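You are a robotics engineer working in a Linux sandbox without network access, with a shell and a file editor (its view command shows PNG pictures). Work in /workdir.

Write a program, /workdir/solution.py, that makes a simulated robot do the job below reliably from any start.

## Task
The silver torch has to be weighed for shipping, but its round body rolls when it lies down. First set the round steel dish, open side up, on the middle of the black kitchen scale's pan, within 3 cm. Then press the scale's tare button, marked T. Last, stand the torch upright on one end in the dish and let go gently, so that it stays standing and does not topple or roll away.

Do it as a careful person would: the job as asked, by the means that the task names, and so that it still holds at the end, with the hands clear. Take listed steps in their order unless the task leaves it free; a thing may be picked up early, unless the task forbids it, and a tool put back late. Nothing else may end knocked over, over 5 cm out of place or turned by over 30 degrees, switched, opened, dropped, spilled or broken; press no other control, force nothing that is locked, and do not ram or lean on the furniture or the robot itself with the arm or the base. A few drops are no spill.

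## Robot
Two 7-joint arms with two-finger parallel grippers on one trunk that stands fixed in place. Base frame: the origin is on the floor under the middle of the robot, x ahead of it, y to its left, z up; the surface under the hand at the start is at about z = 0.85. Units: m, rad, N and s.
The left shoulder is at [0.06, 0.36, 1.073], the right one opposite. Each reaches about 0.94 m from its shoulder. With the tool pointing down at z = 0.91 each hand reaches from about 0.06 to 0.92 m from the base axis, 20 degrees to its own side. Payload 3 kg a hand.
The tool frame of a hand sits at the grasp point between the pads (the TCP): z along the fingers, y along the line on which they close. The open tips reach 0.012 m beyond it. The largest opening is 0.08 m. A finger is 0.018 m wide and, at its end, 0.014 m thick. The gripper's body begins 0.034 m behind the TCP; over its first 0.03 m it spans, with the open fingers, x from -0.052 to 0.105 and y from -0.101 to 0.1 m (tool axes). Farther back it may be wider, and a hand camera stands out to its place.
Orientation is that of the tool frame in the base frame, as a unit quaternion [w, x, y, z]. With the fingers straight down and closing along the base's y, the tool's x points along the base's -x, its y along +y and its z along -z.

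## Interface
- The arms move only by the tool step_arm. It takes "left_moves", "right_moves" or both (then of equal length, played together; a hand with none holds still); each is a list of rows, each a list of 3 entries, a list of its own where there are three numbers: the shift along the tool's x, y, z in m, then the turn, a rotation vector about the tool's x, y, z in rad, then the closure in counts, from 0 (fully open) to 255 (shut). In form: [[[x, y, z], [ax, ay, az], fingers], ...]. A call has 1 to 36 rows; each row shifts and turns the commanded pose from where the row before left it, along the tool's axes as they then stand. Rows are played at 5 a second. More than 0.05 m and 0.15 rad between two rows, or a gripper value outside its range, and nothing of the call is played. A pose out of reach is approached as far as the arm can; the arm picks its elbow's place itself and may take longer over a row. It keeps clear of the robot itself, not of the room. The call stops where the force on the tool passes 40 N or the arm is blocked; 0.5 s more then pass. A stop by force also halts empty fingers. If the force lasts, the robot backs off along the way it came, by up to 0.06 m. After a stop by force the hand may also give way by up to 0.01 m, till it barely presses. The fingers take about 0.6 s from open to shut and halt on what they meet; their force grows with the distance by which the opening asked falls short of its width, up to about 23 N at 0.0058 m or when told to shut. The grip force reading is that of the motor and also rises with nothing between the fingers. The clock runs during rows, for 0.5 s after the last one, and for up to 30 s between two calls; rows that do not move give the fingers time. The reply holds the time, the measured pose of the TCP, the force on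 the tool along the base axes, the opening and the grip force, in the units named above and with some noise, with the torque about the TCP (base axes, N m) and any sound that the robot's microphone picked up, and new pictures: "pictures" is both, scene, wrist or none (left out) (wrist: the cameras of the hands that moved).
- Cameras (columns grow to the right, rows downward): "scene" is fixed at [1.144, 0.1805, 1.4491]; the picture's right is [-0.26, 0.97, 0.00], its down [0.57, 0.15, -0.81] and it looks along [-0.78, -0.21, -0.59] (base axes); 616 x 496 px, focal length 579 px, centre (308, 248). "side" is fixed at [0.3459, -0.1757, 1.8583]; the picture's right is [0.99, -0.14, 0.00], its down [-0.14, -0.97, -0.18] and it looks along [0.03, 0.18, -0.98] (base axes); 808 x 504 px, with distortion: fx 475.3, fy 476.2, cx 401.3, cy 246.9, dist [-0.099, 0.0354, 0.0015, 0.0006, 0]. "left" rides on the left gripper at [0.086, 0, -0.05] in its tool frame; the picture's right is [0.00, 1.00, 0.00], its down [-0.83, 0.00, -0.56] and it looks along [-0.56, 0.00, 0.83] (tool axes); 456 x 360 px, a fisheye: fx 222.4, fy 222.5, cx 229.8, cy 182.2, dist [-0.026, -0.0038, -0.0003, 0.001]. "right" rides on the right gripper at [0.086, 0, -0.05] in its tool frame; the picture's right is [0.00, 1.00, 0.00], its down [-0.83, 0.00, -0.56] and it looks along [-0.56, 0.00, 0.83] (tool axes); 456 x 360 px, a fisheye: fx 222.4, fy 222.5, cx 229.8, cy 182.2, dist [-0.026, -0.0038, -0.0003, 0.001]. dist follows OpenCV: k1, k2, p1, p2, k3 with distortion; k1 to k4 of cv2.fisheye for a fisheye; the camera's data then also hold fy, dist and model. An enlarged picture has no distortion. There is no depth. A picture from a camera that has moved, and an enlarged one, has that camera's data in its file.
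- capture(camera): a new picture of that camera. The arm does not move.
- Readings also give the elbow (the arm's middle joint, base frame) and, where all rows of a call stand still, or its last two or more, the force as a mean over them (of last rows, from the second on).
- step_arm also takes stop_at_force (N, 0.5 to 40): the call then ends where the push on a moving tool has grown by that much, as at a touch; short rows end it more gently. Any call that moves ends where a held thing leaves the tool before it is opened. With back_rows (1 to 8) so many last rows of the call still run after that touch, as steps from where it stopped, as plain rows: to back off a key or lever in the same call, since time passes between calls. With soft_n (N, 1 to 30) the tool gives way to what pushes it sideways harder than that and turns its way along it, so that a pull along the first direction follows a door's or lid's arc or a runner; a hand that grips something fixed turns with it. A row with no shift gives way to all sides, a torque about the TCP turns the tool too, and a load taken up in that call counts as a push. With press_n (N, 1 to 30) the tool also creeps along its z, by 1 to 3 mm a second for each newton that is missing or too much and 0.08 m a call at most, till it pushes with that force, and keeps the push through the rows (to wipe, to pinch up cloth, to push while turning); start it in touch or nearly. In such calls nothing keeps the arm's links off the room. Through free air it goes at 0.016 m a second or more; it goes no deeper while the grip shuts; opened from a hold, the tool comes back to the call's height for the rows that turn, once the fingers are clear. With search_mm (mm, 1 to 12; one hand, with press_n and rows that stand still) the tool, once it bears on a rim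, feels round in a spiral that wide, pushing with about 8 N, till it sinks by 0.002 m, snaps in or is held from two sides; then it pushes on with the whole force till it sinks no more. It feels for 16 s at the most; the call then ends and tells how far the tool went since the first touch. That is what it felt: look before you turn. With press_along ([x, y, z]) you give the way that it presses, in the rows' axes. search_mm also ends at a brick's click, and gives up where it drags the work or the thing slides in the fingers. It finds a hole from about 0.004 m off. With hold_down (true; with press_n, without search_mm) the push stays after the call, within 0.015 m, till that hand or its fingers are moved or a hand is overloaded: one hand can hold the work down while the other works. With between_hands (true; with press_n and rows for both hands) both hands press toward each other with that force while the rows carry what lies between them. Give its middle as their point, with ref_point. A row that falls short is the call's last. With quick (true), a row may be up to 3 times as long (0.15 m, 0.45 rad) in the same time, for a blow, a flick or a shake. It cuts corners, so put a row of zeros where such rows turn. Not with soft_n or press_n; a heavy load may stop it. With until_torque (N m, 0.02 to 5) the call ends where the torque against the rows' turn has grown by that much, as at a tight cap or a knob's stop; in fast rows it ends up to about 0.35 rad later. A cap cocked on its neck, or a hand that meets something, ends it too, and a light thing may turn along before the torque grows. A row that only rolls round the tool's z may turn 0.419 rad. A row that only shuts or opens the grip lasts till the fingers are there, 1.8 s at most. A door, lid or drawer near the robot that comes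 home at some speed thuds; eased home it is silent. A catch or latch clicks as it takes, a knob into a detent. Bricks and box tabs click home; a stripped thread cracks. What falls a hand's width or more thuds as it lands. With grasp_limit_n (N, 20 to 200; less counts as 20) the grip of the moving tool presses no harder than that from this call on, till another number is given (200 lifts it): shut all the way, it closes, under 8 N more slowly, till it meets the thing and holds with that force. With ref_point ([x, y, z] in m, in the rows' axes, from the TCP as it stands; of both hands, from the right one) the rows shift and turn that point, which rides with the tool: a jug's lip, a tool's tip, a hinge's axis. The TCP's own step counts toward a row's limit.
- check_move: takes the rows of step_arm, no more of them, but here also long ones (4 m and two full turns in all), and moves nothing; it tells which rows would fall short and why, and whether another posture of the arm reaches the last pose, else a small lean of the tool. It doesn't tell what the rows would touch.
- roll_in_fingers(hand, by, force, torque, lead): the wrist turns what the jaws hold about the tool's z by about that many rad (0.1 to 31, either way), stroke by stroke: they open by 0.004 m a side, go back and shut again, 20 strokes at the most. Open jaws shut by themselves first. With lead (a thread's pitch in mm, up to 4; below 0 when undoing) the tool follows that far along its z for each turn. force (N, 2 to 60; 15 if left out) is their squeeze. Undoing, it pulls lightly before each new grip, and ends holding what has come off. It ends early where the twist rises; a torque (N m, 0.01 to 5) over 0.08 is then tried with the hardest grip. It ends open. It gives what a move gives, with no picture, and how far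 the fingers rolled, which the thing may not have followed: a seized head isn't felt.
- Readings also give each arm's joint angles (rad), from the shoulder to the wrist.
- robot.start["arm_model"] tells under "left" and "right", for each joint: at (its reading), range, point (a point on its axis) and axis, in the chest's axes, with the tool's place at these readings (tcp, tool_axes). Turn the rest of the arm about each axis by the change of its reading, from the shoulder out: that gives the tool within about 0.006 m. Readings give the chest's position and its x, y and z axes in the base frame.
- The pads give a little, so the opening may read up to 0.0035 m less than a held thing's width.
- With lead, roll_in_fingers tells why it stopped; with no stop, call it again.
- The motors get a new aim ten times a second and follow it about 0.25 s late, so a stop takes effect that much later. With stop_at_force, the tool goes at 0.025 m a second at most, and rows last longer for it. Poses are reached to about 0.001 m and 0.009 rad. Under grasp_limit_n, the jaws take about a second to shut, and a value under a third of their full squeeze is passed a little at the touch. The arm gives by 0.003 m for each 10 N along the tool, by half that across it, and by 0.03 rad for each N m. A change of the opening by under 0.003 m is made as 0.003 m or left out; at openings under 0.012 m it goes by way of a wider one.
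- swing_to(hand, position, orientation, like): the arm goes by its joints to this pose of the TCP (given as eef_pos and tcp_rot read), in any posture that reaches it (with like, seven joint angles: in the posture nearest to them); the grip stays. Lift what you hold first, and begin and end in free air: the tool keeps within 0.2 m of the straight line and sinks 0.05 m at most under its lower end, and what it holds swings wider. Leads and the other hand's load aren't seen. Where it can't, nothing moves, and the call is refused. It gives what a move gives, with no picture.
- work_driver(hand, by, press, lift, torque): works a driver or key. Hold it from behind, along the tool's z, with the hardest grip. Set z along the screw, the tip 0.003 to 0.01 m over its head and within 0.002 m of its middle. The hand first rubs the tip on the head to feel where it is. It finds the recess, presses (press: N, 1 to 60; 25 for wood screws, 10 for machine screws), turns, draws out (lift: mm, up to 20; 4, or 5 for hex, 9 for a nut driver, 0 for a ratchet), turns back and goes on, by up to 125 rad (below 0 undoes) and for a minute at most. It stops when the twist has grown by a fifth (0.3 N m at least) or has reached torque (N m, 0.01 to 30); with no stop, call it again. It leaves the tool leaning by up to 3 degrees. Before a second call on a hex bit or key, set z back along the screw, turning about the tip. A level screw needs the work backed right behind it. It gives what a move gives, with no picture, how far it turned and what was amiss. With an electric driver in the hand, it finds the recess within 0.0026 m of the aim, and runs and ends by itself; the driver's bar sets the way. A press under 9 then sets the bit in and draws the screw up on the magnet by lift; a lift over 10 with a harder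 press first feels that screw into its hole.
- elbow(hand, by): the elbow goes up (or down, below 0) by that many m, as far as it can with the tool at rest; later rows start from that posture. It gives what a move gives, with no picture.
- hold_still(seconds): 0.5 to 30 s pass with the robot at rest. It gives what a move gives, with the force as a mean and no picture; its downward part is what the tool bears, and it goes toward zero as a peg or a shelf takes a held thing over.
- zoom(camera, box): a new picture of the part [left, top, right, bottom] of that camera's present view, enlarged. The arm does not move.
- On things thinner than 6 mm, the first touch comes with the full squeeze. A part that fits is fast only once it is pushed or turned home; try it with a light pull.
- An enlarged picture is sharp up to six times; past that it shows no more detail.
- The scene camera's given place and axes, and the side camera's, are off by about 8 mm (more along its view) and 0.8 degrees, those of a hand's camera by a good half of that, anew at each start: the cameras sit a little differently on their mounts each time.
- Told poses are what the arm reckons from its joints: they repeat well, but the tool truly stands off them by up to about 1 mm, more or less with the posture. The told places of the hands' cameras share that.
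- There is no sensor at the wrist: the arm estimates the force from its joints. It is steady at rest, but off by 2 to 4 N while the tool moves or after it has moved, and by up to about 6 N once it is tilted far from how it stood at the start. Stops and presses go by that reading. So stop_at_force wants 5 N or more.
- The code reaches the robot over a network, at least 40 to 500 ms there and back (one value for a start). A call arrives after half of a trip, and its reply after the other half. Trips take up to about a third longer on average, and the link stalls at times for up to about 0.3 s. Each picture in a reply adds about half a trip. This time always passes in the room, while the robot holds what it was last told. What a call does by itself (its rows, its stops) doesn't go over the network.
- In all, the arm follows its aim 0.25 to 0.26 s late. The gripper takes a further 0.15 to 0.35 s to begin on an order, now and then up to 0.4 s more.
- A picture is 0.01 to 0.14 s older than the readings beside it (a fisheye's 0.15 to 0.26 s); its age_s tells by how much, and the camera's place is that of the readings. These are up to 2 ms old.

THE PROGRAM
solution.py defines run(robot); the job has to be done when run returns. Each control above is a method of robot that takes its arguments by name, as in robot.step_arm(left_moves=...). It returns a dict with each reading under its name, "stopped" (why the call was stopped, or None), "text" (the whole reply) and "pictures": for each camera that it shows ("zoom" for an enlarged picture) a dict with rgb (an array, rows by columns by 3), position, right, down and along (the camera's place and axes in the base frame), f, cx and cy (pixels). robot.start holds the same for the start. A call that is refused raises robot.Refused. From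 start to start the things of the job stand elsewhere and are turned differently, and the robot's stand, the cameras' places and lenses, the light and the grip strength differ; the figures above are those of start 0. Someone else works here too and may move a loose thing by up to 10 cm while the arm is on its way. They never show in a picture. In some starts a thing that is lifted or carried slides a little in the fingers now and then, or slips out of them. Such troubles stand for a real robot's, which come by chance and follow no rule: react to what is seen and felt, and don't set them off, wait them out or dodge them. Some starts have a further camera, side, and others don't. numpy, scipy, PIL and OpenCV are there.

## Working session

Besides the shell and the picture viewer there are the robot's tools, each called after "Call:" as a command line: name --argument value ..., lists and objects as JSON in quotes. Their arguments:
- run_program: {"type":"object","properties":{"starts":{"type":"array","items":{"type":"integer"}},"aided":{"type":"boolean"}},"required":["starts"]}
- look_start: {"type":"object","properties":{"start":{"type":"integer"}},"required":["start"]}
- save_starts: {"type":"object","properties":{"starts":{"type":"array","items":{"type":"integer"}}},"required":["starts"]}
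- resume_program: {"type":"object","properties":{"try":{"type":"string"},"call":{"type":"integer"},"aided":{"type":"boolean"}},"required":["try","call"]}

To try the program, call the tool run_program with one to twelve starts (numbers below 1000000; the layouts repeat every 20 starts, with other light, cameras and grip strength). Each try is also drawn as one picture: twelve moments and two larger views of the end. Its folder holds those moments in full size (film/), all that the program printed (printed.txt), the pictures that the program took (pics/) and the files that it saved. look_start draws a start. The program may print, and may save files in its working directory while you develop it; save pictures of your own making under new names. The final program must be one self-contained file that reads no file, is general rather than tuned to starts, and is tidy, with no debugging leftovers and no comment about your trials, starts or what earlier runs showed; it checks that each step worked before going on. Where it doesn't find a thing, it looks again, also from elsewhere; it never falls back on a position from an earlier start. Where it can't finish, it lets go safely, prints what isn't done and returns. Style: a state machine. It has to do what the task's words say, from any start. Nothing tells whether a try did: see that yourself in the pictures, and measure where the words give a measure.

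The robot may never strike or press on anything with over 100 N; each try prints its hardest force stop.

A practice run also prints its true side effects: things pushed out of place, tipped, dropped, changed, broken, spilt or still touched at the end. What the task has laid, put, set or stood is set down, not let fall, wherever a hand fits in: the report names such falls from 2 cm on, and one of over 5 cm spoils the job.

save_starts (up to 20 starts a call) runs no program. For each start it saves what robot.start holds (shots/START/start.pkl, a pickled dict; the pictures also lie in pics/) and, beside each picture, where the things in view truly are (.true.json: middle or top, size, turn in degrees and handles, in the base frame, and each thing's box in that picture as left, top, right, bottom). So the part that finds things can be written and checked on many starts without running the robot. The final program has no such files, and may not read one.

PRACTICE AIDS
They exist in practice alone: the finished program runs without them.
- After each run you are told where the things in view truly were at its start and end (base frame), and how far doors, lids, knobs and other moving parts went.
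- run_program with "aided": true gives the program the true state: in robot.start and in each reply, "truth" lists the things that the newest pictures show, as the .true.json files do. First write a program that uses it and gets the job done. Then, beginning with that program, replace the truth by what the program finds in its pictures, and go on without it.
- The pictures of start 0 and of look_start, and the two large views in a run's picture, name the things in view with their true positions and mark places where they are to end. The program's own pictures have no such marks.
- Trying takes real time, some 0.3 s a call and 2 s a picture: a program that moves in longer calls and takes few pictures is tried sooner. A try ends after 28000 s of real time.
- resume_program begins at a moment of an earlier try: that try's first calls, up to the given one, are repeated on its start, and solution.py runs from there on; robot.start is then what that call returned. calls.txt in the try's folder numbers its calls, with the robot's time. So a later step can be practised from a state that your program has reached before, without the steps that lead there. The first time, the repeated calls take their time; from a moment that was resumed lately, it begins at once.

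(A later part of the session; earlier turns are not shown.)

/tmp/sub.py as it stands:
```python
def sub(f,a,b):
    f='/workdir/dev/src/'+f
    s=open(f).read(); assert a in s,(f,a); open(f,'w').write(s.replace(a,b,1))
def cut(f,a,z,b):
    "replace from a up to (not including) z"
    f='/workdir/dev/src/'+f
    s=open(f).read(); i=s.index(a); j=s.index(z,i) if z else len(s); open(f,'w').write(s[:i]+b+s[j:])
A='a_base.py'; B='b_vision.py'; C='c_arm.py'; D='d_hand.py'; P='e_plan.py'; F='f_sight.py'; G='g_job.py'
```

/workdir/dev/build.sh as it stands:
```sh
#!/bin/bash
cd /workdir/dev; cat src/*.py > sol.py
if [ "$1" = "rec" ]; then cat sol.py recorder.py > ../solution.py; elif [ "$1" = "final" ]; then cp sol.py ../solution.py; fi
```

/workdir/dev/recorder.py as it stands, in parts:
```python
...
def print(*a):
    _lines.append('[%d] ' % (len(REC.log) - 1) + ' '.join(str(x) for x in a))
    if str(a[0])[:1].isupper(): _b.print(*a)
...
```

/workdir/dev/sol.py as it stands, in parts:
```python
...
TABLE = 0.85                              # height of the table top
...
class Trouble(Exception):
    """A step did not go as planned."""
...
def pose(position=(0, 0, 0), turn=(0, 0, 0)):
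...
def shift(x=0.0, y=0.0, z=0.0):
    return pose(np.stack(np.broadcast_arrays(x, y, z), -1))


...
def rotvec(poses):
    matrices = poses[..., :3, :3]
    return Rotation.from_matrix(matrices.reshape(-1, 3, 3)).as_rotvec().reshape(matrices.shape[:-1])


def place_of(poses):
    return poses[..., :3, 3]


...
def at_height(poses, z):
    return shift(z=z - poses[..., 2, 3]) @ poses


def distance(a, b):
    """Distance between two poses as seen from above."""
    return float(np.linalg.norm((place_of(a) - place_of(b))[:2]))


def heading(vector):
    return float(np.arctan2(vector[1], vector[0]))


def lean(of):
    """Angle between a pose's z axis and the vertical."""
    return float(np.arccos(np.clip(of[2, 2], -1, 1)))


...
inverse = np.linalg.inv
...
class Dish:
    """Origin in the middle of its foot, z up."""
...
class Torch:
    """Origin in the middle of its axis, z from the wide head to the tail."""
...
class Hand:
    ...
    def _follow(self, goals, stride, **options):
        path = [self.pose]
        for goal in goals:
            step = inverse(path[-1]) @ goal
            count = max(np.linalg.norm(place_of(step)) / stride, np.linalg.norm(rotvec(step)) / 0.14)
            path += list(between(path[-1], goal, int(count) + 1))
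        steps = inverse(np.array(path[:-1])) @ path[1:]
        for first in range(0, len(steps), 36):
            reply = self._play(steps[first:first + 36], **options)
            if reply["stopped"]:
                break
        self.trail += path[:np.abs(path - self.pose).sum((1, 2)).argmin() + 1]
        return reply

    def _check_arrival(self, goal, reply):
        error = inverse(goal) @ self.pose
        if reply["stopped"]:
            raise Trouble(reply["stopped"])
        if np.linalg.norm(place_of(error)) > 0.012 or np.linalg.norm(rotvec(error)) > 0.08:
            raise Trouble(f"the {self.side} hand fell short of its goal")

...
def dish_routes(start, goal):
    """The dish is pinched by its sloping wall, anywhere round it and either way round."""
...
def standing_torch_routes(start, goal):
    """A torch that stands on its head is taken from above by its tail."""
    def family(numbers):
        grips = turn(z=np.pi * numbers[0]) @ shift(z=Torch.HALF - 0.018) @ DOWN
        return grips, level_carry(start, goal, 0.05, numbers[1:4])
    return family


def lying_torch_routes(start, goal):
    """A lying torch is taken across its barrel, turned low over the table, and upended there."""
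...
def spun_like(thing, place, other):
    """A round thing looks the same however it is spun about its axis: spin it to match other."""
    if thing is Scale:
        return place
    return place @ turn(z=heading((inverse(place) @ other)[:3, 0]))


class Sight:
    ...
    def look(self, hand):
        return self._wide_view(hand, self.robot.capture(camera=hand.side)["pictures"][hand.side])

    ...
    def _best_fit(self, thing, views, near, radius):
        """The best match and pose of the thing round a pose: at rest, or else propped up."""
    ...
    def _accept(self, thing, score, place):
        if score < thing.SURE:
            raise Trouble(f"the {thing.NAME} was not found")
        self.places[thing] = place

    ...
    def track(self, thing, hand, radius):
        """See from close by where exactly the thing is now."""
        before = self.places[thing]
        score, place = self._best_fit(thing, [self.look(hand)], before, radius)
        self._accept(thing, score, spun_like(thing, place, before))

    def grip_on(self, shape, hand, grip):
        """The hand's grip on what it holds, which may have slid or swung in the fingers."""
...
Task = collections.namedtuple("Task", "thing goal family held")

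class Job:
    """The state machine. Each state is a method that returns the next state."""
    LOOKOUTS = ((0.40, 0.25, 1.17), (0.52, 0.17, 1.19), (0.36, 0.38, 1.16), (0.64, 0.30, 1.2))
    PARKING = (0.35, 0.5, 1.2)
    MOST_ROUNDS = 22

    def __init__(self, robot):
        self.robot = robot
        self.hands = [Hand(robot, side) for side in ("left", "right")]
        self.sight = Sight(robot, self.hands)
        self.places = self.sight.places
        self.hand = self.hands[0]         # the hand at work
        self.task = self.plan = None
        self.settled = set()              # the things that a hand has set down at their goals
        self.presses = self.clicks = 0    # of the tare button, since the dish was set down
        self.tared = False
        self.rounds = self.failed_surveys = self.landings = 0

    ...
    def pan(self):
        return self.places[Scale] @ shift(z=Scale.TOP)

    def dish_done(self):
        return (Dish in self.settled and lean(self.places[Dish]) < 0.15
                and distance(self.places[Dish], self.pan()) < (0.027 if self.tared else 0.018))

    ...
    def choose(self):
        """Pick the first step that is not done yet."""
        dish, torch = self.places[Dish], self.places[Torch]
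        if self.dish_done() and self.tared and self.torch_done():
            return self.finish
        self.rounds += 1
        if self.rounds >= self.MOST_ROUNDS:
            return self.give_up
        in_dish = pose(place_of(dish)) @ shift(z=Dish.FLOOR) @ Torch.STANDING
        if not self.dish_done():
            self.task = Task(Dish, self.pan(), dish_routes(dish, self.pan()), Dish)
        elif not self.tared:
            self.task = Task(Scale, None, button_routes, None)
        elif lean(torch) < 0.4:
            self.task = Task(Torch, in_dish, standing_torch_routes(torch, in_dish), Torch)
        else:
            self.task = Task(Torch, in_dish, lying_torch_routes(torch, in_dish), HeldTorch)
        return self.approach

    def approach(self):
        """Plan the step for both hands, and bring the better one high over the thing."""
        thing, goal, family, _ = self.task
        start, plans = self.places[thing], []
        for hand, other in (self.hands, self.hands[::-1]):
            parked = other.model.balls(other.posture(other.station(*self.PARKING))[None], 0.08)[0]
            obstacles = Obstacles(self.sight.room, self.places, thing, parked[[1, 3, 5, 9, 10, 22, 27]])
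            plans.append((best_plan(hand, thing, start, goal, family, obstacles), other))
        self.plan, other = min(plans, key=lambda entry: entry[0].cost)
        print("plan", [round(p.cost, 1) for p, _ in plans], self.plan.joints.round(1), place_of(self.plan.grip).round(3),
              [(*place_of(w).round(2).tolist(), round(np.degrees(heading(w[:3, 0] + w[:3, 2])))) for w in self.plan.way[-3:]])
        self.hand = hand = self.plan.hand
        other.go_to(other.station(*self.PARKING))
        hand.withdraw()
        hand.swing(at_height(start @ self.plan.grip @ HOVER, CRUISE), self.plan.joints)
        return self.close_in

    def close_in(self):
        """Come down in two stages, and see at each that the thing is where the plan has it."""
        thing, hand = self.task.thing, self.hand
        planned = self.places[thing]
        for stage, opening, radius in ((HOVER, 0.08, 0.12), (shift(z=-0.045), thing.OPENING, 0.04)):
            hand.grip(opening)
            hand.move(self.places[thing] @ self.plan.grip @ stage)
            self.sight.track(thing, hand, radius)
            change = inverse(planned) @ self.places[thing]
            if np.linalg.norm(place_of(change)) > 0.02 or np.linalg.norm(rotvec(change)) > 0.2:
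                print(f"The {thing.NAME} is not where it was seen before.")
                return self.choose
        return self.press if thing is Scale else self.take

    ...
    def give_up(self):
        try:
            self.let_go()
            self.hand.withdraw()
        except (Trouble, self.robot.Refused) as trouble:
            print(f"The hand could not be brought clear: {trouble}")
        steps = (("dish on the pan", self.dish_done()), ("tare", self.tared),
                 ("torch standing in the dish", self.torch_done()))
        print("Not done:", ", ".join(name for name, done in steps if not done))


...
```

View /tmp/x.png

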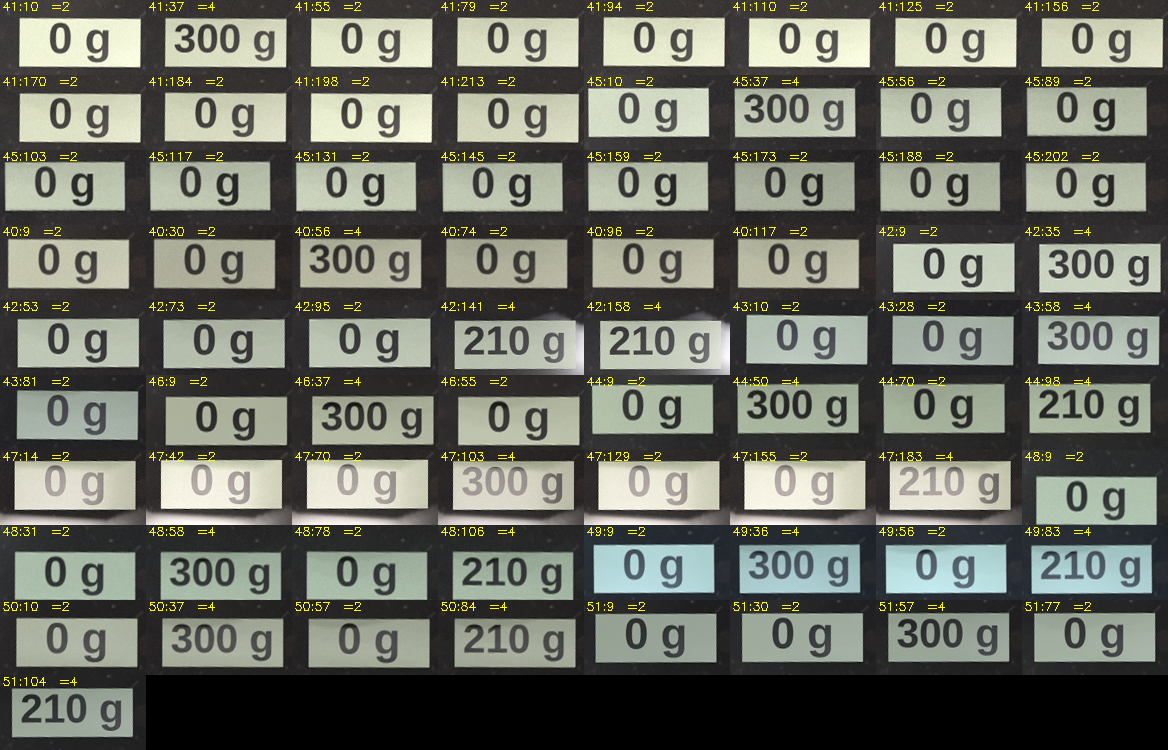

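```bash
cd /workdir/runs; grep -h "plan \[" 0{08,09,10}*/detail.txt | sed 's/.*plan \(\[[^]]*\]\).*/\1/' | python -c "
import sys,ast
v=[min(ast.literal_eval(l.replace('np.float64',''))) for l in sys.stdin]
print(sorted(v))"; grep -h "plan \[" 010_start49/detail.txt; cat 010_start49/detail.txt | cut -c1-150 | head -70; cat /workdir/dev/stats.py
```

```text
[15.8, 15.9, 15.9, 15.9, 15.9, 15.9, 16.1, 16.1, 16.1, 16.2, 16.2, 19.4, 19.4, 20.1, 20.4, 20.9, 25.9, 26.9, 30.7, 30.9, 31.9, 36.0, 38.8, 42.9, 47.6, 47.7, 48.1, 48.3, 48.3, 48.4, 48.5, 48.5, 48.5, 48.5, 48.6, 48.7, 48.8, 48.8, 48.9, 48.9, 49.1, 49.4, 51.5, 70.6, 77.6, 88.9, 94.1, 132.1, 480.6, 482.3]
[9] plan [np.float64(48.5), np.float64(48.8)] [ 0.2 -0.3  0.2  2.2  0.4  1.3 -0.3] [-0.013  0.065  0.031] [(0.55, 0.07, 0.94, -37), (0.67, 0.13, 0.94, -30), (0.67, 0.13, 0.89, -30)]
[36] plan [np.float64(35.3), np.float64(16.1)] [ 0.6  0.4  0.1  1.4 -0.   1.4  0.1] [-0.104 -0.056  0.033] []
[56] plan [np.float64(53.7), np.float64(31.9)] [ 1.1 -0.8 -0.5  2.5 -0.3  1.2  0. ] [-0.001  0.     0.015] [(0.49, 0.15, 0.95, 106), (0.49, 0.15, 1.04, 106), (0.67, 0.13, 1.01, 106)]
[0] -- survey
[6] fit scale 0.72 [0.674 0.134 0.85 ] 0.0
[7] fit dish 0.78 [0.407 0.051 0.85 ] 0.0
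[8] fit torch 0.65 [ 0.405 -0.14   0.869] 1.61
[9] glyphs 2
[9] -- choose
[9] -- approach
[9] plan [np.float64(48.5), np.float64(48.8)] [ 0.2 -0.3  0.2  2.2  0.4  1.3 -0.3] [-0.013  0.065  0.031] [(0.55, 0.07, 0.94, -37), (0.67, 0.13, 0.94,
[11] -- close_in
[13] fit dish 0.69 [0.408 0.053 0.85 ] 0.0
[16] fit dish 0.76 [0.409 0.053 0.85 ] 0.0
[16] -- take
[18] -- carry
[20] held 0.56 0.04 [ 0.0028 -0.052   0.054 ] [-0.04 -0.01 -0.02]
[20] -- align
[22] held 0.52 0.47 [ 0.0041 -0.052   0.0535] [-0.    0.01  0.04]
[22] -- set_down
[24] held 0.54 0.53 [ 0.0038 -0.0524  0.0535] [-0.   -0.   -0.01]
[24] touch 0.0005 0.005
[24] -- release
[25] -- survey
[33] fit scale 0.65 [0.674 0.134 0.85 ] 0.0
[34] fit dish 0.8 [0.67  0.134 0.868] 0.0
[35] fit torch 0.65 [ 0.405 -0.14   0.869] 1.61
[36] glyphs 4
[36] -- choose
[36] -- approach
[36] plan [np.float64(35.3), np.float64(16.1)] [ 0.6  0.4  0.1  1.4 -0.   1.4  0.1] [-0.104 -0.056  0.033] []
[38] -- close_in
[40] fit scale 0.7 [0.677 0.13  0.85 ] 0.0
[43] fit scale 0.83 [0.678 0.13  0.85 ] 0.0
[43] -- press
[45] press 0.8815 True
[45] -- survey
[53] fit scale 0.64 [0.674 0.134 0.85 ] 0.0
[54] fit dish 0.79 [0.67  0.134 0.868] 0.0
[55] fit torch 0.67 [ 0.405 -0.14   0.869] 1.61
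[56] glyphs 2
[56] -- choose
[56] -- approach
[56] plan [np.float64(53.7), np.float64(31.9)] [ 1.1 -0.8 -0.5  2.5 -0.3  1.2  0. ] [-0.001  0.     0.015] [(0.49, 0.15, 0.95, 106), (0.49, 0.15, 1.04
[58] -- close_in
[60] fit torch 0.49 [ 0.406 -0.141  0.869] 1.61
[60] loose torch 0.56 [ 0.407 -0.139  0.865] 1.69
[63] fit torch 0.54 [ 0.406 -0.141  0.869] 1.61
[63] -- take
[65] -- carry
[67] held 0.9 0.52 [-0.0139 -0.0006  0.0043] [-0.    0.08 -0.  ]
[67] -- align
[69] held 0.84 0.81 [-0.0146 -0.001   0.0066] [0.   0.02 0.  ]
[69] -- set_down
[71] held 0.9 0.87 [-0.0137 -0.0012  0.0053] [0.   0.01 0.  ]
[71] touch 0.0018 0.007
[71] -- release
[72] -- survey
[80] fit scale 0.63 [0.674 0.134 0.85 ] 0.0
[81] fit dish 0.69 [0.669 0.134 0.868] 0.0
[82] fit torch 0.58 [0.664 0.138 0.964] 0.0
[83] glyphs 4
[83] -- choose
[83] -- finish
[83] Done: the dish is on the pan, the scale is tared and the torch stands in the dish.
import sys,re,glob,numpy as np,collections
S=collections.defaultdict(list)
for f in sorted(sum([glob.glob('/workdir/runs/%s*/detail.txt'%p) for p in sys.argv[1:]],[])):
    st=None; name=f.split('/')[-2][9:]; n=0
    for l in open(f):
        w=l.split()
        if len(w)<3: continue
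        tag=name+w[0]
        if w[1]=='--': st=w[2]; n=0
        elif w[1] in('fit','loose'): n+=w[1]=='fit'; S[w[1],st+(str(n) if st=='close_in' else ''),w[2]].append((float(w[3]),tag))
        elif w[1]=='held': S['held',st].append((float(w[2]),tag))
        elif w[1]=='touch': S['touch dz',].append((float(w[2])*1000,tag)); S['touch lean',].append((float(w[3]),tag))
        elif w[1]=='press': S['press',w[3]].append((float(w[2]),tag))
        elif w[1]=='glyphs': S['glyphs',w[2]].append((0,tag))
        elif w[1]=='plan': S['plan',].append((min(float(x) for x in re.findall(r'float64\((.*?)\)',l)),tag))
for k in sorted(S):
    v=sorted(S[k]); print(*k,'n=%d'%len(v),'low',' '.join('%g@%s'%x for x in v[:3]),'med %g'%v[len(v)//2][0],'max %g@%s'%v[-1])grep: 008*/detail.txt: No such file or directory
```

```bash
cd /workdir/runs; grep -H "plan \[" 0{09,10}*/detail.txt | sed 's/np.float64//g' | awk -F'[][()]+' '{print}' | cut -c1-220 | grep -E "\(([0-9]{3,}|[7-9][0-9])\.[0-9]\), \(([0-9]{3,}|[7-9][0-9])\.[0-9]\)"
```

```text
009_start40/detail.txt:[9] plan [(89.1), (88.9)] [ 0.7 -0.2  0.2  2.2  0.2  0.9  1. ] [ 0.01  -0.065  0.031] [(0.52, 0.08, 0.97, -39), (0.68, 0.18, 0.97, -57), (0.68, 0.18, 0.89, -57)]
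009_start42/detail.txt:[141] plan [(3359.0), (482.3)] [ 0.1  0.7  0.1  1.  -0.   1.6 -2.9] [-0.001  0.     0.015] [(0.44, 0.14, 0.94, -6), (0.44, 0.14, 1.03, -6), (0.72, 0.13, 1.02, -6)]
009_start42/detail.txt:[158] plan [(3341.7), (480.6)] [ 0.1  1.   0.   0.3  0.   2.  -2.9] [-0.001  0.     0.015] [(0.5, 0.2, 0.93, -22), (0.5, 0.2, 1.02, -22), (0.72, 0.13, 1.02, -22)]
009_start46/detail.txt:[55] plan [(848.2), (94.1)] [-0.4 -0.3  0.4  2.2  0.2  1.4 -2.5] [-0.001  0.     0.015] [(0.45, 0.17, 0.99, -3), (0.45, 0.17, 1.08, -3), (0.72, 0.13, 1.02, -3)]
009_start46/detail.txt:[117] plan [(132.1), (755.8)] [-1.3 -1.1  1.   2.5  0.8  0.9  0.7] [-0.001  0.     0.016] [(0.43, 0.18, 0.98, -70), (0.43, 0.18, 1.07, -70), (0.72, 0.13, 1.02, -70)]
009_start46/detail.txt:[153] plan [(70.6), (691.1)] [-1.2 -1.2  1.   2.7  1.   0.8  0.6] [-0.001  0.     0.015] [(0.52, 0.27, 0.95, -53), (0.52, 0.27, 1.04, -53), (0.72, 0.12, 1.02, -53)]
010_start50/detail.txt:[57] plan [(127.6), (77.6)] [ 0.4 -0.3  0.   2.2  0.1  1.4 -2.5] [-0.001  0.     0.015] [(0.44, 0.01, 0.99, 11), (0.44, 0.01, 1.08, 11), (0.67, 0.13, 1.01, 11)]
```

```bash
cd /workdir/dev; cat > /tmp/e1.py <<'EOF'
from sub import *
sub(F,'''        score, place = self._best_fit(thing, [self.look(hand)], before, radius)
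        self._accept(thing, score, spun_like(thing, place, before))
''','''        score, place = self._best_fit(thing, [self.look(hand)], before, radius)
        place = spun_like(thing, place, before)
        self._accept(thing, score + self.CERTAIN * near_to(place, before, 0.008, 0.1), place)
''')
sub(A,'''def heading(vector):''','''def near_to(a, b, length, angle):
    """Whether two poses differ by less than a length and an angle."""
    step = inverse(a) @ b
    return np.linalg.norm(place_of(step)) < length and np.linalg.norm(rotvec(step)) < angle


def heading(vector):''')
sub(D,'''        error = inverse(goal) @ self.pose
        if reply["stopped"]:
            raise Trouble(reply["stopped"])
        if np.linalg.norm(place_of(error)) > 0.012 or np.linalg.norm(rotvec(error)) > 0.08:
''','''        if reply["stopped"]:
            raise Trouble(reply["stopped"])
        if not near_to(goal, self.pose, 0.012, 0.08):
''')
sub(G,'''            change = inverse(planned) @ self.places[thing]
            if np.linalg.norm(place_of(change)) > 0.02 or np.linalg.norm(rotvec(change)) > 0.2:
''','''            if not near_to(planned, self.places[thing], 0.02, 0.2):
''')
sub(G,'''        print("Not done:", ", ".join(name for name, done in steps if not done))
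''','''        missing = [name for name, done in steps if not done]
        print("Not done:", ", ".join(missing) or "the last check that all still stands")
''')
sub(G,'''        self.hand = hand = self.plan.hand
''','''        if self.plan.cost > self.HIGHEST_COST:
            raise Trouble(f"neither hand has a clear way to the {thing.NAME}")
        self.hand = hand = self.plan.hand
''')
sub(G,'''    MOST_ROUNDS = 22
''','''    MOST_ROUNDS, HIGHEST_COST = 22, 1000
''')
cut(G,'        in_dish = pose(place_of(dish))','        return self.approach','''        in_dish = distance(torch, dish) < Dish.RIM
        if not in_dish:
            self.torch_spot = at_height(pose(place_of(torch)), TABLE)
        if self.dish_done() and self.tared:
            self.task = torch_task(torch, pose(place_of(dish)) @ shift(z=Dish.FLOOR))
        elif in_dish and self.torch_spot is not None:
            self.task = torch_task(torch, self.torch_spot)
        elif self.dish_done():
            self.task = Task(Scale, None, button_routes, None)
        else:
            self.task = Task(Dish, self.pan(), dish_routes(dish, self.pan()), Dish)
''')
sub(G,'''class Job:''','''def torch_task(torch, spot):
    """The task of standing the torch on a spot."""
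    goal = spot @ Torch.STANDING
    if lean(torch) < 0.4:
        return Task(Torch, goal, standing_torch_routes(torch, goal), Torch)
    return Task(Torch, goal, lying_torch_routes(torch, goal), HeldTorch)


class Job:''')
sub(G,'''        self.settled = set() ''','''        self.torch_spot = None            # where the torch goes while it is in the way in the dish
        self.settled = set() ''')
EOF
PYTHONPATH=/tmp python /tmp/e1.py; ./build.sh rec; python -c "import sol"
```

```text
(no output)
```

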